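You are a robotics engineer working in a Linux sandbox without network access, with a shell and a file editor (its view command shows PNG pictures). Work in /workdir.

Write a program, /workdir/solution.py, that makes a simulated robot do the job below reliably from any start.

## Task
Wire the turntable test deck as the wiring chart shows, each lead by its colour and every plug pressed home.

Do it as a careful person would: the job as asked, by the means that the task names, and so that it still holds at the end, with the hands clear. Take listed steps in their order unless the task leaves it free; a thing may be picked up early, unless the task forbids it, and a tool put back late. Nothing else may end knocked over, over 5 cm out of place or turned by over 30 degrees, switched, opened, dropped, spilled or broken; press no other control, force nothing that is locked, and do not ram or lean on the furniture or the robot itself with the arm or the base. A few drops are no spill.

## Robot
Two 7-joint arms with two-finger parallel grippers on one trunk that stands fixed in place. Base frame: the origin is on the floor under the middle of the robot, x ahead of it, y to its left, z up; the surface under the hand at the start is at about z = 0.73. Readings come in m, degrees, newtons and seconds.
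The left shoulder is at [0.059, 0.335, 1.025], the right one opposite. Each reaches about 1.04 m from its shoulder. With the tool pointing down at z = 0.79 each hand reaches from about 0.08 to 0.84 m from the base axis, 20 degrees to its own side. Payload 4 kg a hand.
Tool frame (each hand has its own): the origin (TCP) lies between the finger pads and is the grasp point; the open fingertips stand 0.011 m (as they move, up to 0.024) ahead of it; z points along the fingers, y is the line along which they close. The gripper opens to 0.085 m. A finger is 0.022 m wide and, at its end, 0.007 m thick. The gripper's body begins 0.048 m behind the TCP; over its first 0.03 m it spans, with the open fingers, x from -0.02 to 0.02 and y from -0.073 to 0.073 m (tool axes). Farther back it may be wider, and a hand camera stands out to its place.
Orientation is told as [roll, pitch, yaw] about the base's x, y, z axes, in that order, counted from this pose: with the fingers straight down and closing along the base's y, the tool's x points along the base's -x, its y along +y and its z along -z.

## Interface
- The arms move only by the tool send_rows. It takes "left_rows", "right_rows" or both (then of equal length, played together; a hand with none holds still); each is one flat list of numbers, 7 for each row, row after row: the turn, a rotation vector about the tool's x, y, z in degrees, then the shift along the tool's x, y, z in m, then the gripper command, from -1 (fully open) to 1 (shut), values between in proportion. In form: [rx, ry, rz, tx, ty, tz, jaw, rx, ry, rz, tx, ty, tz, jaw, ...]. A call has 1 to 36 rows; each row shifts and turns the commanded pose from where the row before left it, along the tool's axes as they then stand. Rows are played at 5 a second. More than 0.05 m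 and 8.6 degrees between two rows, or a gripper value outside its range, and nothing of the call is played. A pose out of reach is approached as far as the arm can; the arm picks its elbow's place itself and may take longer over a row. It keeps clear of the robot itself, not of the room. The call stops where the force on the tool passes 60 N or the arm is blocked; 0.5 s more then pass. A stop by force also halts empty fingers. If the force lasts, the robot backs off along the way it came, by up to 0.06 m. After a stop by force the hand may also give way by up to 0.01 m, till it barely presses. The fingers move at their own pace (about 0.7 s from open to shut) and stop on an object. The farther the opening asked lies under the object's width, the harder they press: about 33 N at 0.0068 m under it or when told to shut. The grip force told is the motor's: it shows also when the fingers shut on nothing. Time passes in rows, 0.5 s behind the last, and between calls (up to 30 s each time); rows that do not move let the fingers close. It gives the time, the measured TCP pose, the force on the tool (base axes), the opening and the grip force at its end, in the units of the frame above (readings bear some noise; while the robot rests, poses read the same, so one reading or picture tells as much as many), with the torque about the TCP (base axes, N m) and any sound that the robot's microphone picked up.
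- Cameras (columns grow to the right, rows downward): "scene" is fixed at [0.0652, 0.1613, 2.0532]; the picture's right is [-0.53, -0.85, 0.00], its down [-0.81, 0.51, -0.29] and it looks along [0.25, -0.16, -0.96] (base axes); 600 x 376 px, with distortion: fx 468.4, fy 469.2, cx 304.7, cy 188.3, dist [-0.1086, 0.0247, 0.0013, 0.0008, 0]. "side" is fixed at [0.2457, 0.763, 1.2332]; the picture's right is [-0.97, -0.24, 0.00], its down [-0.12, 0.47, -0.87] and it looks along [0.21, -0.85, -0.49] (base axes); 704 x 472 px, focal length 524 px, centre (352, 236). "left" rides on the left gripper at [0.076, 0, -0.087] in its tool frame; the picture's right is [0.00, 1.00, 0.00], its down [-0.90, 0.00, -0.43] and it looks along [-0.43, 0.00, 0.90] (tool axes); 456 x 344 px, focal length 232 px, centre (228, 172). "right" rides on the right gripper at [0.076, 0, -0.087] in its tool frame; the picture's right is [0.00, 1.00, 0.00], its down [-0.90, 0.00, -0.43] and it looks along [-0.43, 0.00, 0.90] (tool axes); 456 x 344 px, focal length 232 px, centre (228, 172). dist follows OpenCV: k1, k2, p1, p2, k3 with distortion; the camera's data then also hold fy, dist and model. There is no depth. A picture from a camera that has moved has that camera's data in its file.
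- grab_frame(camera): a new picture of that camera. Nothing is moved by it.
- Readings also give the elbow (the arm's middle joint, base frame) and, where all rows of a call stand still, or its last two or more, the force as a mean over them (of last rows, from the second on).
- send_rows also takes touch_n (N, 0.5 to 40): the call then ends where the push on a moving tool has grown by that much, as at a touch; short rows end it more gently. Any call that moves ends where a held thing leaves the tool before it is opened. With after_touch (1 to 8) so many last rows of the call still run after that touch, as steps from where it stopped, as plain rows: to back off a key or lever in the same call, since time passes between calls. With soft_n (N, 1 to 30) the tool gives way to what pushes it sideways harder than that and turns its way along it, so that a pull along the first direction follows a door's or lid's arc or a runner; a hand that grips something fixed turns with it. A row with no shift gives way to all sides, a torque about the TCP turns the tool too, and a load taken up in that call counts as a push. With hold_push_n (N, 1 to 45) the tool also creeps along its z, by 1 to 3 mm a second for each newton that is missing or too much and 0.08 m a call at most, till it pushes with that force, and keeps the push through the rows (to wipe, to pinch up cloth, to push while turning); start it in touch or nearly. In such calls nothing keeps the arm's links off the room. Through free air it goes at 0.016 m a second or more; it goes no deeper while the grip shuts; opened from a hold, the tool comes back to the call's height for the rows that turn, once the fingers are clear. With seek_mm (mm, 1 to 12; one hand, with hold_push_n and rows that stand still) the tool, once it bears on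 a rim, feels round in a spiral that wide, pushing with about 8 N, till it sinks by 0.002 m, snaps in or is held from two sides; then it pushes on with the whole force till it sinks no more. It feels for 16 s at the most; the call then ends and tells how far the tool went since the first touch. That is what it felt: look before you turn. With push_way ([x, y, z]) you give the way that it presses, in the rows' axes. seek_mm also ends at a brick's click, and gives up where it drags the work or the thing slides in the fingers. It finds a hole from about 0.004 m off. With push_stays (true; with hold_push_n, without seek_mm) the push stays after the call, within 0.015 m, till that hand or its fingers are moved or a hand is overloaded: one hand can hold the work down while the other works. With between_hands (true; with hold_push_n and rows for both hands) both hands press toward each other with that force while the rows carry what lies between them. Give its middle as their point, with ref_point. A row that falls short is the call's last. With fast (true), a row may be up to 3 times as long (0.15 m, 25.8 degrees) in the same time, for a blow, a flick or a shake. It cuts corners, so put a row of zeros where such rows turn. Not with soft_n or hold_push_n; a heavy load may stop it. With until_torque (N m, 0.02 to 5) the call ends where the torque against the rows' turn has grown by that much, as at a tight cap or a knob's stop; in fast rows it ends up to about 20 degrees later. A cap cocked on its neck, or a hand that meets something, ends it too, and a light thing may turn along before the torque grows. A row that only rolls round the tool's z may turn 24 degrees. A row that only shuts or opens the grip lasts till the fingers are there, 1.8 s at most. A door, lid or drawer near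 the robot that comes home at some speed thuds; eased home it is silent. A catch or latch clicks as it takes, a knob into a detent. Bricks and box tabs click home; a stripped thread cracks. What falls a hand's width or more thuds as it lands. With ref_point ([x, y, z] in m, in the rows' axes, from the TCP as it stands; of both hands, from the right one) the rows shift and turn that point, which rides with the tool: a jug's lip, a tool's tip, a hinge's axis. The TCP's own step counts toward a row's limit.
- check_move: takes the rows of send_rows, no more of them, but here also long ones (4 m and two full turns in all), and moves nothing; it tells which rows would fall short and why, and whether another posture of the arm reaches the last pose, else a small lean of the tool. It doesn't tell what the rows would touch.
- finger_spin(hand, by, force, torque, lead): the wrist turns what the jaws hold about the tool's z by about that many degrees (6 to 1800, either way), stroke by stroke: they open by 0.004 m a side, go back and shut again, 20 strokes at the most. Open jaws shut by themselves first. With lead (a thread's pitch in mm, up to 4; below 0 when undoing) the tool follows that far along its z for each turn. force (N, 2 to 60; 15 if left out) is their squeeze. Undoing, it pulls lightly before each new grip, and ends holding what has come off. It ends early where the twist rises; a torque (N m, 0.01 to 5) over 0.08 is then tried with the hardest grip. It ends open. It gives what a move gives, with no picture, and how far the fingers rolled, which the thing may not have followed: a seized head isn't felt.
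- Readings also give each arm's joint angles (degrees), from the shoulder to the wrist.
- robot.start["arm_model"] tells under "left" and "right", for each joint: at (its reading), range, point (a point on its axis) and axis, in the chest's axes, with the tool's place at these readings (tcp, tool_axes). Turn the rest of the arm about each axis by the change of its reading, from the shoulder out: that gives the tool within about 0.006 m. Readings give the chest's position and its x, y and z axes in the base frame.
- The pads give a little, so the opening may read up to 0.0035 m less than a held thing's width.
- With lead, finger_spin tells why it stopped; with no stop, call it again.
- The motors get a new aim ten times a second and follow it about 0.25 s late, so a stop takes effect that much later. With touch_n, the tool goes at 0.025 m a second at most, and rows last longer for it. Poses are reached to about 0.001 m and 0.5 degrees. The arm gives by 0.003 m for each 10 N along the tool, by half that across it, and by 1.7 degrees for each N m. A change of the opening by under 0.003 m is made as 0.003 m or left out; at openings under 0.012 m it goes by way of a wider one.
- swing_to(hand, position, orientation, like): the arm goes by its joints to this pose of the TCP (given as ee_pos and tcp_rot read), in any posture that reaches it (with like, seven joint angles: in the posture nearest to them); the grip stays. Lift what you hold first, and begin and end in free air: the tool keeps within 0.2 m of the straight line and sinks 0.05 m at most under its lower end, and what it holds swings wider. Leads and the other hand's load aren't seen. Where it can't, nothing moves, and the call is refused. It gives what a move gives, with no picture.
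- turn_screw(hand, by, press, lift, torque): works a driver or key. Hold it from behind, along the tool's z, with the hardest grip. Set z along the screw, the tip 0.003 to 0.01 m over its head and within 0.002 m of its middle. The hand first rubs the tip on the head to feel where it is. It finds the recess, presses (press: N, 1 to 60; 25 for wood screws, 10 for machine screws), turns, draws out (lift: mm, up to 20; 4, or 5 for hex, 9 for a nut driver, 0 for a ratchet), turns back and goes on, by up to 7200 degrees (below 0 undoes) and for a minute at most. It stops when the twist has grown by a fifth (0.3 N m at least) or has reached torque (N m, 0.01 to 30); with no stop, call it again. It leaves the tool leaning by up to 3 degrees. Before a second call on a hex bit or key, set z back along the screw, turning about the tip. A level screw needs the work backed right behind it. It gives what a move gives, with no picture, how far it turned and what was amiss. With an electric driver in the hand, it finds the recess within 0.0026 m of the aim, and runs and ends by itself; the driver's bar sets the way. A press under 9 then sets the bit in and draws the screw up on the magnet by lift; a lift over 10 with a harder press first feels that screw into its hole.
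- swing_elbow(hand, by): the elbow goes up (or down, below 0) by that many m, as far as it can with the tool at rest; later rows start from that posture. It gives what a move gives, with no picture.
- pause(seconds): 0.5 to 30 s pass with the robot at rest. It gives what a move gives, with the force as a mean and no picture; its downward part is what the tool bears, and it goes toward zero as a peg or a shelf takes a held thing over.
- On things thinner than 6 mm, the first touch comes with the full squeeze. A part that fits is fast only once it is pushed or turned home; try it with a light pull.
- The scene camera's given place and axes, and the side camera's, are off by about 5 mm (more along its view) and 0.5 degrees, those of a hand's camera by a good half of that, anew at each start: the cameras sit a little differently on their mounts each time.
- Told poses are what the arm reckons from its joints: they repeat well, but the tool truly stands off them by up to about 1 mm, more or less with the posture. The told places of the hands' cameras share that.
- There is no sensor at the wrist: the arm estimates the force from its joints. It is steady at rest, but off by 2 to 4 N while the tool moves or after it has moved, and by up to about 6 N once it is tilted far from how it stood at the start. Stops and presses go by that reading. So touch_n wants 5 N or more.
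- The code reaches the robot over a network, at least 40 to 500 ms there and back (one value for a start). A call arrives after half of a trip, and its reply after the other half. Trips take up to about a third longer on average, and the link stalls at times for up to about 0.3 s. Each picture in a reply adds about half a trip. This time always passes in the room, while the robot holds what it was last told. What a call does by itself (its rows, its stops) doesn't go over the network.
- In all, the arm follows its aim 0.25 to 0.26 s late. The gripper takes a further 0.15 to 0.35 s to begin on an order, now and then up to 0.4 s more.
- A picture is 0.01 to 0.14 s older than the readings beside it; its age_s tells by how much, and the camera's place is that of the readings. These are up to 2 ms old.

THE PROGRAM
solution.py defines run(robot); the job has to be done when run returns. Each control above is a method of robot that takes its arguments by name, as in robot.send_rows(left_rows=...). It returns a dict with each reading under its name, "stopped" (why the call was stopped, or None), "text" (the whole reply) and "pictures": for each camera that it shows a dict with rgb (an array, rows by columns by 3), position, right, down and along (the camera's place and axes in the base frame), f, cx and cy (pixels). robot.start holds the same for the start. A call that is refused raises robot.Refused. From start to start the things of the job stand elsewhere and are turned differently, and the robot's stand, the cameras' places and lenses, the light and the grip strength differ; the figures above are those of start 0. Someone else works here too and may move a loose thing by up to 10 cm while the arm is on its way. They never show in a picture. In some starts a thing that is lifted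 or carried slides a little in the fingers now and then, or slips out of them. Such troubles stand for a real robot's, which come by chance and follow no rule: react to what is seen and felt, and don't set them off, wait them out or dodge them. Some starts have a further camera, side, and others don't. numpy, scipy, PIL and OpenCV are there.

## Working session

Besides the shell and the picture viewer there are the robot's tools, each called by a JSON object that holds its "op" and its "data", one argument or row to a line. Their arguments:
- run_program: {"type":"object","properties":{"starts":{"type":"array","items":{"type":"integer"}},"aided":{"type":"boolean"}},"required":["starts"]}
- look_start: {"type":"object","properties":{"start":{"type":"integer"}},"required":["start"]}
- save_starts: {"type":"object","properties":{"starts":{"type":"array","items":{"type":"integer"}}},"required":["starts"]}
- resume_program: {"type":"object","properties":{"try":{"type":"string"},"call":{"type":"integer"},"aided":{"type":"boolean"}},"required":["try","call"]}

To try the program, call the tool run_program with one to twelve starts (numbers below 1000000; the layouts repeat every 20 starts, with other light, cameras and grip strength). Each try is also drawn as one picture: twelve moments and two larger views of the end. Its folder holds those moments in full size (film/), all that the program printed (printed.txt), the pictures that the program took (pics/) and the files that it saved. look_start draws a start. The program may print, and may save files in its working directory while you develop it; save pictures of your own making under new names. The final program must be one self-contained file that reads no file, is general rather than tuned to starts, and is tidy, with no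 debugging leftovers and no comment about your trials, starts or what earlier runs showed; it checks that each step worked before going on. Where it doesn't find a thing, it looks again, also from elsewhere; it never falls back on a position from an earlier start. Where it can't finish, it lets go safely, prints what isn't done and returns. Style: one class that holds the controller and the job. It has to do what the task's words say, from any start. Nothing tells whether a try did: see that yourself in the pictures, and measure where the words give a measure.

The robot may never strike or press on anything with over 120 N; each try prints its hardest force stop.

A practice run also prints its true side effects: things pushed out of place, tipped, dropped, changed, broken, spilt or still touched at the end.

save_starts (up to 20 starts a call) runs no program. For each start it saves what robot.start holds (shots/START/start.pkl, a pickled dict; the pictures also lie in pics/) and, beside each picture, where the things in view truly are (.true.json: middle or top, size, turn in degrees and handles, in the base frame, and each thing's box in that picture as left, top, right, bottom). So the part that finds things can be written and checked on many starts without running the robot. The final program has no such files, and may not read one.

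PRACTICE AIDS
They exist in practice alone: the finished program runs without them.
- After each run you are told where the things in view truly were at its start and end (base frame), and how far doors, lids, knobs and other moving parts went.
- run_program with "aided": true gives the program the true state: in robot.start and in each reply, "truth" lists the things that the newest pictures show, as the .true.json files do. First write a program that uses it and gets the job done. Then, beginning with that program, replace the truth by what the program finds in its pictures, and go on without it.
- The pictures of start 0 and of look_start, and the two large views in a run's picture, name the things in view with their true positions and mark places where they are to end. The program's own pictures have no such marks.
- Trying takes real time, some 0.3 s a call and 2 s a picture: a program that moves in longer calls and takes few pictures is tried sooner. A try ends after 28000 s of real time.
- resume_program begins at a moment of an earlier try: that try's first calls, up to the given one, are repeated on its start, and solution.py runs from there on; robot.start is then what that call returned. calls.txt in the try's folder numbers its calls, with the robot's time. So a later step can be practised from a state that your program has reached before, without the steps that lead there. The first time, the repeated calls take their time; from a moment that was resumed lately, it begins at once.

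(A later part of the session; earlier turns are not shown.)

```bash
cd /workdir && wc -l dev/core.py dev/aid.py && sed -n 1,420p dev/core.py
```

```text
 1152 dev/core.py
   36 dev/aid.py
 1188 total
"""Wires the turntable test deck as its chart shows.

A pose is (x, y, z, pitch, yaw) in metres and degrees; the fingers always close along a level line.
A plug is (x, y, z, dip, yaw) of its body's middle: at dip 0 and yaw 0 its pin points at the robot,
at dip 90 it points down.  The slant of a grip is the angle between the fingers and the plug.
"""
from collections import Counter
from itertools import combinations
from types import SimpleNamespace

import cv2
import numpy as np
from scipy.optimize import least_squares
from scipy.spatial.transform import Rotation

SIDES = {"left": 1, "right": -1}
TOOL_DOWN = np.diag([-1.0, 1.0, -1.0])
CAMERA = np.array([0.076, 0.0, -0.087])
FINGER_HEEL = np.array([-0.011, 0.0, 0.024])
WIDE = 0.085
FREE_ROWS = 198
PARKED = {"left": np.array([0.205, 0.63, 1.0, 0, 76]), "right": np.array([0.205, -0.63, 1.0, 0, -76])}
PARKED_JOINTS = [-113.0, 17.0, -62.0, 105.0, 16.0, 70.0, 150.0]

TABLE = 0.730
TRAVEL = 0.97
DECK_TOP = 0.742
BENCH_EDGE = 0.245
DECK_HALF = (0.090, 0.1475)
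SOCKET_TOP = 0.758
SOCKETS = {"L": (-0.045, 0.115), "N": (-0.045, 0.075), "B": (-0.045, -0.015),
           "A": (-0.045, -0.115), "IN": (0.045, 0.118), "OUT": (0.045, 0.046),
           "COM": (0.0277, -0.035), "NO": (0.0277, -0.075), "NC": (0.0277, -0.115)}
ROUND_PARTS = [(-0.045, -0.065, 0.025, 0.760), (-0.034, -0.065, 0.004, 0.771), (0.045, 0.082, 0.011, 0.766)]
SQUARE_PARTS = [(-0.045, 0.095, 0.010, 0.010, 0.754), (0.070, -0.075, 0.018, 0.008, 0.760)]
CHART_HALF_WIDTH, CHART_DEPTH, CHART_HEIGHT, CHART_RUN = 0.21, 0.193, 0.265, 0.16
CHART_SCALE, CHART_MIDDLE = 1.25, 0.136

COLOURS = ("red", "yellow", "blue", "black")
BODY, THICK, PIN = 0.026, 0.012, 0.010
TRAIL, TOUCHDOWN = 0.20, 0.29
SLANTS = (52, 45, 58, 64, 39)

MAP_CORNER, MAP_CELL, MAP_SHAPE = np.array([0.10, -0.75]), 0.002, (450, 750)


class Trouble(Exception):
    """A step did not work; the job looks again and goes on from what it sees."""


class DeckWiring:
    def __init__(self, robot):
        self.robot = robot
        self.reading = robot.start
        self.arms = {hand: self.arm_model(hand) for hand in SIDES}
        self.aim, self.pose = {}, {}
        for hand in SIDES:
            self.resume(hand, 0.0)
        self.jaw = dict.fromkeys(SIDES, -1.0)
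        self.mount = {hand: np.zeros(6) for hand in SIDES}
        self.deck = self.chart = None
        self.wiring = {}
        self.seated = {}
        self.lying = {}
        self.cords = {}
        self.things = np.zeros(MAP_SHAPE, bool)
        self.tried = Counter()
        self.parked = dict.fromkeys(SIDES, np.radians(PARKED_JOINTS))
        self.cells = np.moveaxis(np.indices(MAP_SHAPE), 0, -1) * MAP_CELL + MAP_CORNER
        self.hull = self.hand_hull()
        self.plug_model = self.plug_hull()
        self.bench, self.bench_colour = None, {}

    # ---- geometry

    @staticmethod
    def turn(pose):
        """The tool's axes at a pose."""
        cp, cy = np.cos(np.radians(pose[3:5]))
        sp, sy = np.sin(np.radians(pose[3:5]))
        return np.array([[-cy * cp, -sy, -cy * sp], [-sy * cp, cy, -sy * sp], [sp, 0.0, -cp]])

    @staticmethod
    def placed(frame, points):
        """Points given in a level frame (x, y, yaw in radians), in the base frame."""
        c, s = np.cos(frame[2]), np.sin(frame[2])
        return np.asarray(points) @ np.array([[c, s, 0], [-s, c, 0], [0, 0, 1]]) + [frame[0], frame[1], 0]

    @staticmethod
    def raised(pose, by):
        return pose + np.array([0, 0, by, 0, 0])

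    @staticmethod
    def wrapped(angle):
        return (angle + 180) % 360 - 180

    @staticmethod
    def steps(start, ways, stride, swing):
        """The poses along straight legs through the given ones."""
        poses = []
        for way in ways:
            leg = way - start
            count = int(np.ceil(max(np.linalg.norm(leg[:3]) / stride, np.hypot(*leg[3:]) / swing, 1e-6)))
            poses += [start + leg * (i + 1) / count for i in range(count)]
            start = way
        return poses

    def socket(self, name):
        return self.placed(self.deck, [*SOCKETS[name], SOCKET_TOP])

    def over_deck(self, point):
        local = self.placed((0, 0, -self.deck[2]), point - [self.deck[0], self.deck[1], 0])
        return bool(np.all(np.abs(local[:2]) < DECK_HALF))

    def pointing(self, plug):
        return self.turn(plug * [1, 1, 1, -1, 1])[:, 0]

    @staticmethod
    def nominal_hold(slant):
        """Where a plug's middle sits in the tool: the fingers end short of its front and underside."""
        s, c = np.sin(np.radians(slant)), np.cos(np.radians(slant))
        middle = FINGER_HEEL + 0.005 * np.array([c, 0, -s]) + (0.022 * s + 0.0025 - BODY / 2) * np.array([s, 0, c])
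        return SimpleNamespace(slant=slant, middle=middle)

    def holding(self, plug, hold):
        """The tool's pose that puts a held plug at the given place."""
        pose = np.array([0, 0, 0, 90 - hold.slant - plug[3], plug[4]])
        pose[:3] = plug[:3] - self.turn(pose) @ hold.middle
        return pose

    def upright(self, name, yaw, lift=0.0):
        """A plug standing in a socket, or that far over its seat."""
        return np.array([*(self.socket(name) + [0, 0, BODY / 2 + lift]), 90, yaw])

    # ---- room and clearance

    @staticmethod
    def hand_hull():
        """Points on one finger (from its inner face), and on the rest of the hand."""
        def block(x, y, z, pitch):
            axes = [np.linspace(a, b, int(np.ceil(abs(b - a) / pitch)) + 1) for a, b in (x, y, z)]
            grid = np.stack(np.meshgrid(*axes, indexing="ij"), -1)
            skin = np.ones(grid.shape[:3], bool)
            skin[1:-1, 1:-1, 1:-1] = False
            return grid[skin] / 1000

        def tube(radius, first, last):
            angle, z = np.meshgrid(np.radians(np.arange(0, 360, 20)), np.arange(first, last - 1, -15))
            return np.stack([radius * np.cos(angle), radius * np.sin(angle), z], -1).reshape(-1, 3) / 1000

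        finger = np.vstack([block((-11, 11), (0, 7), (-14, 24), 4), block((-8, 8), (7, 15), (-14, 16), 5),
                            block((-14, 14), (0, 33), (-30, -12), 7)])
        body = np.vstack([block((-20, 20), (-70, 70), (-78, -48), 10), block((-57, -33), (-19, 19), (-108, -82), 8),
                          block((66, 96), (-15, 15), (-113, -84), 8), block((37, 78), (-47, 47), (-152, -127), 12),
                          tube(38, -78, -255), tube(55, -260, -365)])
        return finger, body

    @staticmethod
    def plug_hull():
        """The corners of a plug's body and cone, with x towards its pin."""
        body = [(x * BODY / 2, y * THICK / 2, z * THICK / 2) for x in (-1, 1) for y in (-1, 1) for z in (-1, 1)]
        cone = [(x, radius * np.cos(angle), radius * np.sin(angle)) for x, radius in ((-0.012, 0.004), (-0.026, 0.002))
                for angle in np.radians(range(0, 360, 45))]
        return np.array(body), np.array(cone)

    def map_bench(self):
        """Keeps a grid of points where the bench top is bare."""
        bare = (self.height_map().wide < TABLE + 0.001) & (self.cells[..., 0] > self.deck[0] - BENCH_EDGE + 0.01)
        points = self.cells[::6, ::6][bare[::6, ::6]]
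        self.bench = np.c_[points, np.full(len(points), TABLE)]

    def height_map(self, but=None):
        """Heights of all that is rigid, without the lying plug that is to be taken."""
        heights = np.where(self.things, TABLE + 0.03, TABLE).astype(np.float32)

        def local(frame):
            c, s = np.cos(frame[2]), np.sin(frame[2])
            offset = self.cells - frame[:2]
            return offset @ [c, s], offset @ [-s, c]

        def rise(where, top):
            np.maximum(heights, np.where(where, top, 0), out=heights)

        if self.deck is not None:
            x, y = local(self.deck)
            sockets = [(*at, 0.010, 0.010, SOCKET_TOP) for at in SOCKETS.values()]
            for px, py, hx, hy, top in [(0, 0, *DECK_HALF, DECK_TOP)] + SQUARE_PARTS + sockets:
                rise((abs(x - px) < hx + 0.002) & (abs(y - py) < hy + 0.002), top)
            for px, py, radius, top in ROUND_PARTS:
                rise(np.hypot(x - px, y - py) < radius + 0.002, top)
            for name in self.seated:
                for radius, top in ((0.010, SOCKET_TOP + BODY), (0.005, SOCKET_TOP + BODY + 0.016)):
                    rise(np.hypot(x - SOCKETS[name][0], y - SOCKETS[name][1]) < radius, top)
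        if self.chart is not None:
            x, y = local(self.chart)
            rise((x > -0.015) & (x < CHART_DEPTH + 0.015) & (abs(y) < CHART_HALF_WIDTH + 0.015),
                 TABLE + np.minimum((x + 0.02) / CHART_RUN, 1.04) * CHART_HEIGHT)
        for plugs in self.lying.values():
            for plug in plugs:
                if but is None or np.linalg.norm(plug[:3] - but[:3]) > 0.010:
                    x, y = local([plug[0], plug[1], np.radians(plug[4])])
                    rise((abs(x) < 0.020) & (abs(y) < 0.0075), plug[2] + THICK / 2)
        return SimpleNamespace(near=heights, wide=cv2.dilate(heights, np.ones((5, 5), np.uint8)))

    @staticmethod
    def cell_values(grid, points):
        index = np.rint((points[..., :2] - MAP_CORNER) / MAP_CELL).astype(int)
        return grid[np.clip(index[..., 0], 0, MAP_SHAPE[0] - 1), np.clip(index[..., 1], 0, MAP_SHAPE[1] - 1)]

    def hand_points(self, pose, gap):
        finger = self.hull[0] + [0, gap / 2, 0]
        axes = self.turn(pose)
        return np.vstack([finger, finger * [1, -1, 1]]) @ axes.T + pose[:3], self.hull[1] @ axes.T + pose[:3]

    def is_clear(self, room, pose, gap):
        fingers, body = self.hand_points(pose, gap)
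        return bool(np.min(fingers[:, 2] - self.cell_values(room.near, fingers)) > -0.0005
                    and np.min(body[:, 2] - self.cell_values(room.wide, body)) > 0.004)

    def brushing(self, pose, gap):
        """How much of the hand is among the cords that rise from the seated plugs."""
        points = np.vstack(self.hand_points(pose, gap))
        cost = 0.0
        for name in self.seated:
            offset = points - self.socket(name)
            cost += np.sum(np.exp(-(np.hypot(offset[:, 0], offset[:, 1]) / 0.025) ** 2) * (offset[:, 2] < 0.10))
        return cost / 40

    # ---- arm model

    def arm_model(self, hand):
        start = self.robot.start
        model = start["arm_model"][hand]
        chest, origin = np.array(start["chest axes"]).T, np.array(start["chest position"])
        axes = np.array(model["axis"]) @ chest.T
        return SimpleNamespace(zero=np.radians(model["at"]), points=np.array(model["point"]) @ chest.T + origin,
                               axes=axes / np.linalg.norm(axes, axis=1, keepdims=True),
                               tcp=chest @ model["tcp"] + origin, tool=chest @ np.array(model["tool_axes"]).T,
                               limits=np.radians(model["range"]).T + np.radians([[2], [-2]]))

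    def joints(self, hand):
        return np.radians(self.reading[f"{hand}_joint angles"])

    def chain(self, hand, joints):
        """The tool's place and axes, and the joints' places and axes."""
        arm = self.arms[hand]
        turn, shift = np.eye(3), np.zeros(3)
        points, axes = np.empty((7, 3)), np.empty((7, 3))
        for i, angle in enumerate(joints - arm.zero):
            points[i], axes[i] = turn @ arm.points[i] + shift, turn @ arm.axes[i]
            turn = turn @ cv2.Rodrigues(arm.axes[i] * angle)[0]
            shift = points[i] - turn @ arm.points[i]
        return turn @ arm.tcp + shift, turn @ arm.tool, points, axes

    def rehearse(self, hand, joints, start, ways, room, gap):
        """Follows a path with the arm's model; gives the last joint angles and the strain, or None."""
        low, high = self.arms[hand].limits
        strain = 0.0
        for pose in self.steps(start, ways, 0.04, 10):
            if not self.is_clear(room, pose, gap):
                return None
            wanted = self.turn(pose)
            for _ in range(6):
                tcp, tool, points, axes = self.chain(hand, joints)
                miss = np.r_[pose[:3] - tcp, cv2.Rodrigues(wanted @ tool.T)[0].ravel()]
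                if np.abs(miss).max() < 0.002:
                    break
                jacobian = np.vstack([np.cross(axes, tcp - points).T, axes.T])
                free = np.ones(7)
                for _ in range(2):
                    usable = jacobian * free
                    change = usable.T @ np.linalg.solve(usable @ usable.T + 1e-5 * np.eye(6), miss)
                    free[((joints >= high) & (change > 0)) | ((joints <= low) & (change < 0))] = 0
                joints = np.clip(joints + change / max(1, np.abs(change).max() / 0.4), low, high)
            else:
                return None
            elbow = points[3]
            forearm = np.linspace(elbow, points[5], 8)
            from_mast = min(np.hypot(*point[:2]) for point in forearm)
            from_other = min(np.hypot(*(point - PARKED[hand][:3] * [1, -1, 1])[:2]) for point in (tcp, points[5]))
            above = np.min(forearm[:, 2] - self.cell_values(room.wide, forearm))
            if elbow[2] < 1.08 or from_mast < 0.11 or from_other < 0.2 or above < 0.08:
                return None
            margin = np.degrees(np.minimum(joints - low, high - joints).min())
            strain = max(strain, max(0, 1 - margin / 8) + max(0, 1.2 - elbow[2]) * 10 + max(0, 0.17 - from_mast) * 20
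                         + max(0, 1 - abs(np.degrees(joints[5])) / 15) + max(0, 1 - np.degrees(joints[3]) / 30) * 3)
        return joints, strain

    # ---- motion

    def measured(self, hand):
        turn = Rotation.from_euler("xyz", self.reading[f"{hand}_tcp_rot"], degrees=True).as_matrix()
        return np.array(self.reading[f"{hand}_ee_pos"]), turn @ TOOL_DOWN

    def resume(self, hand, near_yaw):
        """Takes the measured pose as the commanded one."""
        place, axes = self.aim[hand] = self.measured(hand)
        yaw = np.degrees(np.arctan2(-axes[0, 1], axes[1, 1]))
        self.pose[hand] = np.array([*place, np.degrees(np.arctan2(axes[2, 0], -axes[2, 2])),
                                    near_yaw + self.wrapped(yaw - near_yaw)])

    def send(self, hand, rows, **options):
        self.reading = self.robot.send_rows(**{f"{hand}_rows": [float(v) for row in rows for v in row]}, **options)
        if self.reading["stopped"]:
            self.resume(hand, self.pose[hand][4])
        return not self.reading["stopped"]

    def rows_through(self, aim, poses, jaw):
        rows = []
        for pose in poses:
            axes = self.turn(pose)
            rows.append([*np.degrees(cv2.Rodrigues(aim[1].T @ axes)[0].ravel()), *aim[1].T @ (pose[:3] - aim[0]), jaw])
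            aim = pose[:3], axes
        return rows

    def move(self, hand, *ways, stride=0.04, swing=7.5, **options):
        """Goes through the poses; tells whether it got to the last one without a stop."""
        poses = self.steps(self.pose[hand], ways, stride, swing) + [ways[-1]]
        for first in range(0, len(poses), 36):
            part = poses[first:first + 36]
            rows = self.rows_through(self.aim[hand], part, self.jaw[hand])
            self.aim[hand], self.pose[hand] = (part[-1][:3], self.turn(part[-1])), part[-1]
            if not self.send(hand, rows, **options):
                return False
        return True

    def go(self, hand, *ways, **options):
        """A move that has to arrive."""
        if not self.move(hand, *ways, **options):
            raise Trouble(f"the {hand} hand was stopped: {self.reading['stopped']}")
        place, axes = self.measured(hand)
        if np.linalg.norm(place - ways[-1][:3]) > 0.006 or np.abs(axes - self.turn(ways[-1])).max() > 0.05:
            self.note("short", ways[-1], np.round((place - ways[-1][:3]) * 1000, 1), np.abs(axes - self.turn(ways[-1])).max(), self.reading[f"{hand}_joint angles"], self.reading["text"][:300].replace("\n", " "))
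            raise Trouble(f"the {hand} hand fell short")

    def in_reach(self, hand, ways):
        """Asks the robot whether it would follow a path from where the hand is."""
        rows = self.rows_through(self.aim[hand], self.steps(self.pose[hand], ways, 0.25, 20), self.jaw[hand])
        try:
            reply = self.robot.check_move(**{f"{hand}_rows": [float(v) for row in rows[:36] for v in row]})
        except self.robot.Refused:
            return False
        return "fall short" not in reply["text"]

    def set_jaw(self, hand, gap):
        self.jaw[hand] = 1 - 2 * gap / WIDE
        self.send(hand, [[0] * 6 + [self.jaw[hand]]] * 3)
        return self.reading[f"{hand}_finger_gap"]

    def overhead(self, start, goal):
        """A way from one pose to another over all that stands on the deck."""
        if np.linalg.norm(goal[:2] - start[:2]) < 0.03 and abs(goal[4] - start[4]) < 15:
            return [goal]
        level = max(0.90, min(start[2], goal[2]))
        return [self.raised(start, max(0, level - start[2])), self.raised(goal, max(0, level - goal[2])), goal]

    def swing(self, hand, pose, joints):
        """Goes to a pose in free air by the joints, into the posture nearest to the given one."""
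        try:
            self.reading = self.robot.swing_to(hand=hand, position=[float(v) for v in pose[:3]],
                                               orientation=[0, float(pose[3]), float(self.wrapped(pose[4]))],
                                               like=[float(angle) for angle in np.degrees(joints)])
        except self.robot.Refused as refusal:
            self.note("swing refused", hand, refusal)
            return False
        self.resume(hand, pose[4])
        return not self.reading["stopped"]

    def park(self, hand):
        """Lifts a hand to its side of the bench and gives the arm its usual posture back."""
        parked = PARKED[hand]
        if np.abs(self.pose[hand] - parked).max() < 1e-6:
            return
        if self.pose[hand][2] < TRAVEL - 0.03:
            self.move(hand, self.raised(self.pose[hand], TRAVEL - self.pose[hand][2]))
        self.jaw[hand] = -1.0
        between = np.array([0.36, 0.36 * SIDES[hand], 1.03, 0, (self.pose[hand][4] + parked[4]) / 2])
        if self.in_reach(hand, [between, parked]):
            self.move(hand, between, parked)
        usual = np.radians(PARKED_JOINTS)
        elbow = np.linalg.norm(self.chain(hand, usual)[2][3] - self.reading[f"{hand}_elbow"])
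        if elbow > 0.07 or np.abs(self.joints(hand) - usual)[3:].max() > 0.5 or np.abs(self.pose[hand] - parked).max() > 0.01:
            self.note("swing", hand, round(elbow, 3))
            if not self.swing(hand, parked, usual):
                self.move(hand, between)
                self.swing(hand, parked, usual)
            self.move(hand, parked)
        self.parked[hand] = self.joints(hand)

    def take_turn(self, hand):
        for other in SIDES:
            if other != hand:
                self.park(other)

    def visit(self, hand, pose):
        """Takes a picture from a pose, if the hand can get there."""
        self.take_turn(hand)
        ways = self.overhead(self.pose[hand], pose)
        if not self.rehearse(hand, self.joints(hand), self.pose[hand], ways, self.height_map(), WIDE):
            return []
        if not self.in_reach(hand, ways):
            return []
        self.go(hand, *ways)
        return [self.look(hand)]

    # ---- pictures

    def look(self, hand):
        picture = self.robot.grab_frame(camera=hand)["pictures"][hand]
        u, _, v = np.linalg.svd(np.array([picture["right"], picture["down"], picture["along"]]).T)
        return SimpleNamespace(hand=hand, rgb=np.asarray(picture["rgb"], np.float32), axes=u @ v,
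                               place=np.array(picture["position"]), f=picture["f"], tints=None,
                               centre=np.array([picture["cx"], picture["cy"]]) - 0.5,
                               gap=self.reading[f"{hand}_finger_gap"])

    @staticmethod
    def unhidden(view):
        """1 for the pixels that the fingers leave free, else 0."""
        rows, columns = np.indices(view.rgb.shape[:2])
        between = abs(columns - view.centre[0]) < view.f * (view.gap / 2 - 0.002) / 0.135
```

```bash
cd /workdir && cat dev/aid.py && cat tmp/lg.sh && cat tmp/ed.py && ls
```

```text
import pickle, time
np.set_printoptions(suppress=True,linewidth=250)
class Dev(DeckWiring):
    n=0
    t0=time.time()
    last_truth=None
    def note(self,*a):
        with open('log.txt','a') as f: print(f"[{self.reading['clock']:.0f} {time.time()-self.t0:.0f}]",*a,file=f)
    def __init__(self,robot):
        grab=robot.grab_frame
        def wrapped(**k):
            r=grab(**k); self.last_truth=r.get('truth'); return r
        self.grab=wrapped
        class R:
            def __getattr__(s,n): return wrapped if n=='grab_frame' else getattr(robot,n)
        super().__init__(R())
    def true_at(self,colour,at):
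        T=[t for t in (self.last_truth or []) if t['name']==colour+' plug']
        return min(T,key=lambda t:np.linalg.norm(np.array(t['centre'])-at),default=None)
    def error(self,colour,plug):
        t=self.true_at(colour,plug[:3])
        if t is None: return ''
        return f"err {np.round((plug[:3]+.005*self.pointing(plug)-t['centre'])*1e3,1)} yaw {(plug[4]-t['yaw']+45)%90-45:.0f} tilt {t['tilt']}"
    def keep(self,tag,colour,views,**more):
        self.n+=1
        V=[dict(vars(v),rgb=v.rgb.astype('u1'),tints=None) for v in views]
        if V: pickle.dump((V[0],V,dict(mount=self.mount,deck=self.deck,chart=self.chart,seated=dict(self.seated),colour=colour,bench=self.bench_colour,tool=self.measured(views[0].hand),**more),self.last_truth),open(f'v{self.n:03d}_{tag}.pkl','wb'))
    def moment(self,tag,hand=None,colour=None,hold=None):
        if tag=='over':
            v=self.look(hand);self.keep(tag,colour,[v],hold=hold)
            self.note('inhand',self.error(colour,self.held(hand,hold).plug))
    def survey(self,*a):
        V=super().survey(*a); self.keep('survey',None,V); return V
def run(robot):
    Dev(robot).work()
#!/bin/bash
# compact log
grep -E "${2:- plan | insert |press|inhand|TROUBLE|relay|unplug|inspect}" $1/log.txt | sed 's/np.float64//g; s/  */ /g; s/it sank and bears again, or is held from two sides; the comm.*snap/sank snap/' | cut -c1-${3:-150}
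class Ed:
    def __init__(s,f='dev/core.py'): s.f=f; s.s=open(f).read()
    def sub(s,a,b):
        assert s.s.count(a)==1,(a,s.s.count(a)); s.s=s.s.replace(a,b)
    def rep(s,a,b,new):
        assert s.s.count(a)==1,(a,s.s.count(a))
        i=s.s.index(a);j=s.s.index(b,i) if b else len(s.s); s.s=s.s[:i]+new+s.s[j:]
    def save(s): open(s.f,'w').write(s.s)
dev
pics
runs
shots
solution.py
start0
tmp
```

```bash
cd /workdir && sed -n 420,790p dev/core.py
```

```text
        between = abs(columns - view.centre[0]) < view.f * (view.gap / 2 - 0.002) / 0.135
        return ((rows < FREE_ROWS) | (between & (rows < 300))).astype(np.float32)

    def viewpoint(self, target, pitch, yaw, distance):
        """The pose that shows a point in the part of the picture that the fingers leave free."""
        pose = np.array([0, 0, 0, pitch, yaw], float)
        pose[:3] = target - self.turn(pose) @ (CAMERA + distance * np.array([-0.2, 0, 0.98]))
        return pose

    def project(self, view, points, mount=None):
        mount = self.mount[view.hand] if mount is None else mount
        seen = ((points - view.place) @ view.axes - mount[:3]) @ cv2.Rodrigues(mount[3:])[0]
        return seen[..., :2] / np.maximum(seen[..., 2:], 0.01) * view.f + view.centre

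    @staticmethod
    def sample(image, pixels, outside=0.0):
        flat = pixels.astype(np.float32).reshape(-1, pixels.shape[-2], 2)
        return cv2.remap(image, flat, None, cv2.INTER_LINEAR, borderValue=outside).reshape(pixels.shape[:-1])

    def best_frame(self, evidence, xs, ys, yaws):
        """The level frame in which a thing's marks (view, image, points, weights) fit best."""
        grid = np.stack(np.meshgrid(xs, ys, [0.0], indexing="ij"), -1).reshape(-1, 1, 3)
        best, frame = -np.inf, None
        for yaw in np.radians(yaws):
            score = sum(self.sample(image, self.project(view, grid + self.placed((0, 0, yaw), points))) @ weights
                        for view, image, points, weights in evidence)
            score = cv2.GaussianBlur(score.reshape(len(xs), len(ys)), (0, 0), 1.0).ravel()
            if score.max() > best:
                best, frame = score.max(), np.array([*grid[score.argmax(), 0, :2], yaw])
        return frame, best

    # ---- the deck

    def find_deck(self, views):
        points, weights = [], []
        for offset, weight in ((-0.006, 1), (0.006, -1)):
            a, b = DECK_HALF[0] + offset, DECK_HALF[1] + offset
            for t in np.linspace(-0.9, 0.9, 8):
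                points += [(x, y, DECK_TOP) for x, y in ((a, t * b), (-a, t * b), (t * a, b), (t * a, -b))]
                weights += [weight / 128] * 4
        inside = [(a * DECK_HALF[0], b * DECK_HALF[1], DECK_TOP)
                  for a in np.linspace(-0.8, 0.8, 5) for b in np.linspace(-0.85, 0.85, 6)]
        points, weights = points + inside, weights + [0.5 / len(inside)] * len(inside)
        evidence = []
        for view in views:
            logs = np.log(cv2.GaussianBlur(view.rgb, (0, 0), 1) + 6)
            blueness = logs[..., 2] - logs[..., 0]
            table = np.median(blueness[:200][blueness[:200] > 0.15])
            grey = np.clip((table - blueness) / 0.25, 0, 1) * 2 - 1
            grey[FREE_ROWS:] = 0
            evidence.append((view, grey, points, np.array(weights)))
        return self.best_frame(evidence, np.arange(0.33, 0.67, 0.003), np.arange(-0.25, 0.25, 0.003), range(-15, 16, 3))

    def find_holes(self, view, radius):
        """The pixels of the sockets' holes, which may all lie that far from where they are expected."""
        x, y = np.mgrid[-140:141, -140:141] * 0.00025
        disc = np.clip(np.hypot(x, y)[112:-112, 112:-112] * 1000 - 2.5, 0, 1).astype(np.float32)
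        grey = view.rgb.mean(2)
        pixels, matches = {}, {}
        for name in SOCKETS:
            patch = self.project(view, self.socket(name) + np.stack([x, y, 0 * x], -1))
            match = cv2.matchTemplate(self.sample(grey, patch, 128.0), disc, cv2.TM_CCOEFF_NORMED)
            pixels[name] = u, v = np.moveaxis(patch[28:-28, 28:-28], -1, 0)
            matches[name] = match * ((u > 8) & (u < grey.shape[1] - 8) & (v > 8) & (v < FREE_ROWS))
        x, y = x[28:-28, 28:-28], y[28:-28, 28:-28]
        agreement = sum(cv2.dilate(np.maximum(match - 0.6, 0), np.ones((13, 13))) for match in matches.values())
        common = np.argmax(cv2.GaussianBlur(agreement, (0, 0), 3) * (np.hypot(x, y) < radius))
        near = np.hypot(x - x.flat[common], y - y.flat[common]) < 0.004
        best = {name: np.argmax(match * near) for name, match in matches.items()}
        return {name: np.array([axis.flat[i] for axis in pixels[name]])
                for name, i in best.items() if matches[name].flat[i] > 0.8}

    def calibrate(self, views):
        """Fits the deck's place and the cameras' seats on their mounts to the sockets' holes."""
        doubt = np.tile(np.repeat([0.003, 0.005], 3), 2)
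        for radius in (0.026, 0.002):
            found = [(view, self.find_holes(view, radius)) for view in views]
            sights = [(view, name, pixel) for view, holes in found if len(holes) > 2 for name, pixel in holes.items()]
            if min(sum(view.hand == hand for view, _, _ in sights) for hand in SIDES) < 10:
                return False

            def misfit(x):
                mounts = dict(zip(SIDES, x[3:].reshape(2, 6)))
                errors = [self.project(view, self.placed(x, [*SOCKETS[name], SOCKET_TOP]), mounts[view.hand]) - pixel
                          for view, name, pixel in sights]
                return np.r_[np.ravel(errors) / 0.5, x[3:] / doubt]

            fit = least_squares(misfit, np.concatenate([self.deck, *self.mount.values()]), loss="soft_l1", x_scale=0.001)
            self.deck, self.mount = fit.x[:3], dict(zip(SIDES, fit.x[3:].reshape(2, 6)))
        self.note("calibrated", len(sights), np.median(np.abs(fit.fun)), self.deck)
        return np.median(np.abs(fit.fun)) < 2

    def study_deck(self, attempt):
        """Finds the deck and its sockets; each further attempt looks from a little elsewhere."""
        views = []
        for hand, side in SIDES.items():
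            self.go(hand, np.array([0.47 - 0.04 * attempt, 0.2 * side, 1.06 + 0.03 * attempt, 10 - 4 * attempt, 0]))
            views.append(self.look(hand))
        self.deck, score = self.find_deck(views)
        if score < 0.5:
            raise Trouble("the deck was not found")
        self.map_bench()
        for view in views:
            self.tints(view)
        middle = self.placed(self.deck, [0, 0, SOCKET_TOP])
        views = []
        for hand, side in SIDES.items():
            for pitch, yaw, distance in ((10, 0, 0.24), (-10, 70, 0.24), (-5, 140, 0.26), (-25, 10, 0.23)):
                views += self.visit(hand, self.viewpoint(middle, pitch - 6 * attempt, (yaw + 12 * attempt) * side, distance))
        if not self.calibrate(views):
            raise Trouble("the sockets were not found")

    # ---- the chart

    @staticmethod
    def on_chart(points):
        """Where points of the deck's plan are drawn on the chart's sloping face, in the chart's frame."""
        points = np.asarray(points) * CHART_SCALE
        up = (points[..., 0] + CHART_MIDDLE) / np.hypot(CHART_RUN, CHART_HEIGHT)
        return np.stack([up * CHART_RUN, points[..., 1], TABLE + up * CHART_HEIGHT], -1)

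    def find_chart(self, views):
        """The chart's frame, from the parts and terminals that are printed on it."""
        points, weights = [], []
        ring = np.array([(np.cos(angle), np.sin(angle)) for angle in np.radians(range(20, 380, 45))])
        discs = [(at, 0.004, 0.011, 1) for at in SOCKETS.values()]
        discs += [(ROUND_PARTS[0][:2], 0.018, 0.031, 3), (ROUND_PARTS[2][:2], 0.009, 0.018, 2)]
        for middle, inner, outer, weight in discs:
            points += [*(middle + inner * ring), *(middle + outer * ring)]
            weights += [weight] * len(ring) + [-weight] * len(ring)
        points, weights = self.on_chart(points), np.array(weights) / np.sum(np.maximum(weights, 0))
        evidence = []
        for view in views:
            light = np.log(cv2.GaussianBlur(view.rgb.min(2), (0, 0), 1) + 6)
            paper = cv2.morphologyEx(light, cv2.MORPH_CLOSE, np.ones((55, 55)))
            evidence.append((view, np.clip((paper - light) / 0.5, 0, 1) * self.unhidden(view), points, weights / len(views)))
        frame, _ = self.best_frame(evidence, self.deck[0] + np.arange(0.05, 0.4, 0.006),
                                   self.deck[1] + np.arange(-0.25, 0.25, 0.006), range(-32, 33, 4))
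        near = np.arange(-0.014, 0.015, 0.002)
        return self.best_frame(evidence, frame[0] + near, frame[1] + near, np.degrees(frame[2]) + np.arange(-5, 5.5))

    def read_wiring(self, view):
        """For each colour, the two terminals that the chart joins with it."""
        wiring = {}
        for colour in COLOURS:
            tint = cv2.dilate(self.tints(view)[colour], np.ones((5, 5)))
            shown = {}
            for pair in combinations(SOCKETS, 2):
                line = self.placed(self.chart, self.on_chart(np.linspace(SOCKETS[pair[0]], SOCKETS[pair[1]], 20)))
                along = self.sample(tint, self.project(view, line[None]))[0]
                shown[pair] = min(along[0], along[-1], along.mean())
            wiring[colour] = max(shown, key=shown.get)
            if shown[wiring[colour]] < 0.6:
                raise Trouble(f"the chart's {colour} line was not read")
        if len({name for pair in wiring.values() for name in pair}) < 2 * len(wiring):
            raise Trouble("the chart was not read")
        return wiring

    def study_chart(self, attempt):
        hand = "left" if attempt % 2 else "right"
        self.chart = None
        views = self.visit(hand, np.array([0.42 - 0.02 * attempt, self.deck[1], 1.05, -42, 0]))
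        if not views:
            raise Trouble("the chart could not be looked at")
        frame, _ = self.find_chart(views)
        middle = self.placed(frame, self.on_chart([0, 0]))
        pose = self.viewpoint(middle, -45, np.degrees(frame[2]) / 2, 0.38)
        views += self.visit(hand, self.raised(pose, max(0, TRAVEL - pose[2])))
        self.chart, score = self.find_chart(views[-1:])
        self.note("chart", self.chart, score)
        if score < 0.35:
            raise Trouble("the chart was not found")
        self.wiring = self.read_wiring(views[-1])

    # ---- the plugs

    def tints(self, view):
        """How much each pixel shows each lead's colour, judged against the bench's own colour."""
        if view.tints is None:
            def ramp(values, none, full):
                return np.clip((values - none) / (full - none), 0, 1)

            free = self.unhidden(view)
            logs = np.log(view.rgb + 6)
            pixels = self.project(view, self.bench[None])
            seen = self.sample(free, pixels)[0] > 0.99
            if seen.sum() > 40:
                self.bench_colour[view.hand] = np.median(logs[tuple(np.rint(pixels[0, seen, ::-1].T).astype(int))], 0)
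            red, green, blue = np.moveaxis(logs - self.bench_colour[view.hand], -1, 0)
            warm, cool = red - green, blue - green
            bare = (free * (np.hypot(warm, cool) < 0.1) * (abs(blue) < 0.55)).astype(np.float32)
            dark = blue - cv2.GaussianBlur(bare * blue, (0, 0), 14) / (cv2.GaussianBlur(bare, (0, 0), 14) + 0.01)
            tints = {"red": ramp(warm, 0.3, 0.75) * ramp(cool, -0.75, -0.45),
                     "yellow": ramp(cool, -0.3, -0.8) * ramp(warm, 0.75, 0.55),
                     "blue": ramp(cool - warm, 0.1, 0.42),
                     "black": np.maximum(ramp(warm - cool, 0.05, 0.22) * ramp(dark, -0.05, -0.25), ramp(dark, -0.75, -1.15))
                     * ramp(warm, 0.5, 0.35) * ramp(cool, -0.55, -0.35) * ramp(cool - warm, 0.25, 0.1),
                     "any": np.maximum(np.hypot(warm, cool) > 0.2, dark < -0.75)}
            view.tints = {colour: (tint * free).astype(np.float32) for colour, tint in tints.items()}
        return view.tints

    def top_view(self, views, colour, level):
        """The map of a colour on a level plane, as the pictures together show it."""
        points = np.dstack([self.cells, np.full(MAP_SHAPE, level)])
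        total, weight = np.zeros(MAP_SHAPE), np.full(MAP_SHAPE, 1e-9)
        for view in views:
            pixels = self.project(view, points)
            rays = points - view.place
            sharpness = self.sample(self.unhidden(view), pixels) * (rays[..., 2] / np.sum(rays ** 2, -1)) ** 4
            total += sharpness * self.sample(self.tints(view)[colour], pixels)
            weight += sharpness
        return (total / weight).astype(np.float32)

    def plug_shapes(self, top, level):
        """The places where a colour's map has the outline of a plug, the likeliest first."""
        x, y = np.mgrid[-17:18, -17:18] * MAP_CELL
        scores = []
        for yaw in np.radians(np.arange(0, 360, 15)):
            back, side = x * np.cos(yaw) + y * np.sin(yaw), abs(y * np.cos(yaw) - x * np.sin(yaw))
            body = (abs(back) < 0.012) & (side < 0.0055)
            tail = (back > 0.015) & (back < 0.032) & (side < 0.002)
            flanks = (back > -0.02) & (back < 0.026) & (side > 0.0105) & (side < 0.015)
            front = (back > -0.028) & (back < -0.018) & (side < 0.006)
            kernel = sum(weight * part / part.sum() for weight, part in ((0.85, body), (0.25, tail), (-0.9, flanks), (-0.3, front)))
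            scores.append(cv2.filter2D(top, -1, kernel.astype(np.float32)))
        best, way = np.max(scores, 0), np.argmax(scores, 0)
        peaks = np.argwhere((best > 0.45) & (best == cv2.dilate(best, np.ones((9, 9)))))
        return sorted(((best[i, j], np.array([*self.cells[i, j], level, 0, way[i, j] * 15.0])) for i, j in peaks),
                      key=lambda shape: -shape[0])

    def plug_parts(self, plug, roll):
        """The corners of a plug's body and of the cone behind it."""
        axes = self.turn(plug * [1, 1, 1, -1, 1]) @ cv2.Rodrigues(np.radians([roll, 0.0, 0.0]))[0]
        return [part @ axes.T + plug[:3] for part in self.plug_model]

    def outside(self, view, parts, pixels):
        """How far each pixel lies outside the picture of the convex parts."""
        distances = []
        for part in parts:
            corners = self.project(view, part)
            corners = corners[cv2.convexHull(corners.astype(np.float32), returnPoints=False).ravel()]
            normals = (np.roll(corners, -1, 0) - corners) @ [[0, -1], [1, 0]]
            normals /= np.linalg.norm(normals, axis=1, keepdims=True) + 1e-9
            distances.append(np.max(pixels @ normals.T - np.sum(normals * corners, 1), 1))
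        return np.min(distances, 0)

    def fit_plug(self, views, colour, guess, doubt):
        """The lying plug whose outline suits the pictures best, and how well it does, from 0 to 1.

        The doubt is that of the guess's height and dip.  The plug's roll and the blur's spread are fitted along.
        """
        windows, shown = [], []
        for view in views:
            middle = self.project(view, guess[:3] - 0.005 * self.pointing(guess))
            reach = view.f * 0.030 / ((guess[:3] - view.place) @ view.axes[:, 2])
            rows, columns = np.nonzero(self.unhidden(view))
            near = np.hypot(columns - middle[0], rows - middle[1]) < reach
            if near.sum() > 1.5 * reach ** 2:
                windows.append((view, np.stack([columns[near], rows[near]], 1)))
                shown.append(self.tints(view)[colour][rows[near], columns[near]])
        if not windows:
            return guess, 0.0
        shown = np.concatenate(shown)
        floor = DECK_TOP if self.over_deck(guess[:3]) else TABLE
        expected, doubt = np.r_[guess, 0, 0], np.array([0.02, 0.02, *doubt, 60, 60, 0.3])

        def covers(parts, spread):
            distances = np.concatenate([self.outside(view, parts, pixels) for view, pixels in windows])
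            return 0.5 - 0.5 * np.tanh((distances - spread) / 1.1)

        def misfit(x):
            parts = self.plug_parts(x[:5], x[5])
            sunk = floor - min(parts[0][:, 2].min(), x[2] - (BODY / 2 + PIN) * np.sin(np.radians(x[3])) - 0.002)
            return np.r_[covers(parts, x[6]) - shown, (x - expected) / doubt, sunk / (0.0002 if sunk > 0 else 0.001)]

        fits = [least_squares(misfit, np.r_[guess, roll, 0], x_scale=[0.001, 0.001, 0.001, 3, 3, 10, 0.5], max_nfev=25,
                              ftol=1e-3) for roll in (-15, 15)]
        x = min(fits, key=lambda fit: fit.cost).x
        parts = self.plug_parts(x[:5], x[5])
        inner = covers(parts, 0) ** 2
        rim = np.maximum(covers([x[:3] + (parts[0] - x[:3]) * 1.5], x[6]) - covers(parts, x[6]), 0) ** 2
        return x[:5], float(inner @ shown / (inner.sum() + 1e-6) - rim @ shown / (rim.sum() + 1e-6))

    def survey(self, shift=0.0):
        """Looks over the bench from above and maps the cords, the lying plugs and the other things."""
        views = []
        for hand, side in SIDES.items():
            for out, pitch in ((0.30 - 2 * shift, 10), (0.19 - 2 * shift, -10)):
                at = self.placed(self.deck, [-0.08 + shift, out * side, 1.07])
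                views += self.visit(hand, np.array([*at, pitch, 0]))
        if not views:
            raise Trouble("the bench could not be looked over")
        self.things[:], self.lying = False, {}
        fixed = self.height_map().near > TABLE + 0.001
        on_bench = ~fixed & (self.cells[..., 0] > self.deck[0] - BENCH_EDGE + 0.006)
        covered = (self.top_view(views, "any", TABLE + 0.005) > 0.5) & on_bench
        covered &= cv2.dilate(fixed.astype(np.uint8), np.ones((21, 21))) == 0
        solid = cv2.morphologyEx(covered.astype(np.uint8), cv2.MORPH_OPEN, np.ones((9, 9)))
        _, labels, stats, _ = cv2.connectedComponentsWithStats(solid)
        self.things = (solid > 0) & (stats[labels, cv2.CC_STAT_AREA] * MAP_CELL ** 2 > 0.0011)
        on_bench &= cv2.dilate(self.things.astype(np.uint8), np.ones((15, 15))) == 0
        on_bench &= abs(self.cells[..., 1] - self.deck[1]) < 0.56
        for colour in COLOURS:
            self.cords[colour] = self.top_view(views, colour, TABLE + 0.002) * on_bench
            if self.open_sockets(colour):
                self.lying[colour] = self.find_plugs(views, colour, TABLE, on_bench)
        return views

    def find_plugs(self, views, colour, floor, where):
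        """The loose plugs of a colour that lie on a level, the surest first."""
        shapes = self.plug_shapes(self.top_view(views, colour, floor + 0.008), floor + THICK / 2)
        guesses = [guess for _, guess in shapes if self.cell_values(where, guess[:3])][:5]
        fits = [self.fit_plug(views, colour, guess, (0.002, 5)) for guess in guesses]
        plugs = []
        for plug, quality in sorted(fits, key=lambda fit: -fit[1]):
            if quality > 0.5 and all(np.linalg.norm(plug[:3] - other[:3]) > 0.02 for other in plugs):
                plugs.append(plug)
        self.note("found", colour, [(np.round(plug, 3).tolist(), round(quality, 2)) for plug, quality in fits])
        return plugs[:len(self.open_sockets(colour))]

    def inspect(self, colour):
        """Looks closely at the lying plugs of a colour, from two sides, and keeps those that are plugs indeed."""
        rough, sure = self.lying[colour], []
        while rough:
            group = [plug for plug in rough if np.linalg.norm(plug[:3] - rough[0][:3]) < 0.07]
            rough = [plug for plug in rough if np.linalg.norm(plug[:3] - rough[0][:3]) >= 0.07]
            middle = np.mean(group, 0)[:3]
            hand = "left" if middle[1] > 0 else "right"
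            views = []
            for pitch, yaw, distance in ((12, 0, 0.24), (-25, 0, 0.22), (-22, 90, 0.23), (-8, 45, 0.28), (0, 0, 0.33)):
                if len(views) < 3:
                    views += self.visit(hand, self.viewpoint(middle, pitch, yaw * SIDES[hand], distance))
            for guess in group:
                backwards = guess + np.r_[0.006 * self.pointing(guess), -2 * guess[3], 180]
                fits = [self.fit_plug(views, colour, start, (0.004, 10)) for start in (guess, backwards)]
                plug, quality = max(fits, key=lambda fit: fit[1])
                self.note("inspect", colour, np.round(plug, 4), [round(fit[1], 2) for fit in fits], self.error(colour, plug))
                self.keep("close", colour, views)
                if quality > 0.6:
                    sure.append(plug)
        self.lying[colour] = sure
        return sure

    def locate(self, colour):
        """The loose plugs of a colour; where none is seen on the bench, looks again from elsewhere and on the deck."""
        for shift in (0.0, 0.05):
            views = self.survey(shift)
            if self.inspect(colour):
                break
        else:
            if len(self.open_sockets(colour)) == 2:
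                on_deck = abs(self.height_map().near - DECK_TOP) < 0.001
                self.lying[colour] = self.find_plugs(views, colour, DECK_TOP, on_deck)
                self.inspect(colour)
        for hand in SIDES:
            self.park(hand)
        return self.lying[colour]

    # ---- planning

    def open_sockets(self, colour):
        return [name for name in self.wiring[colour] if name not in self.seated]

    def litter(self, points, but=None):
        """How much of the bench at these points is covered by cords."""
        return sum(np.mean(self.cell_values(cords, points)) for colour, cords in self.cords.items() if colour != but)

    def strip(self, middle, along, back, forth, half_width):
        """Points over a level rectangle."""
        a, b = np.meshgrid(np.arange(-back, forth, 0.003), np.arange(-half_width, half_width, 0.003))
        return middle + a[..., None] * along + b[..., None] * np.cross([0, 0, 1], along)
```

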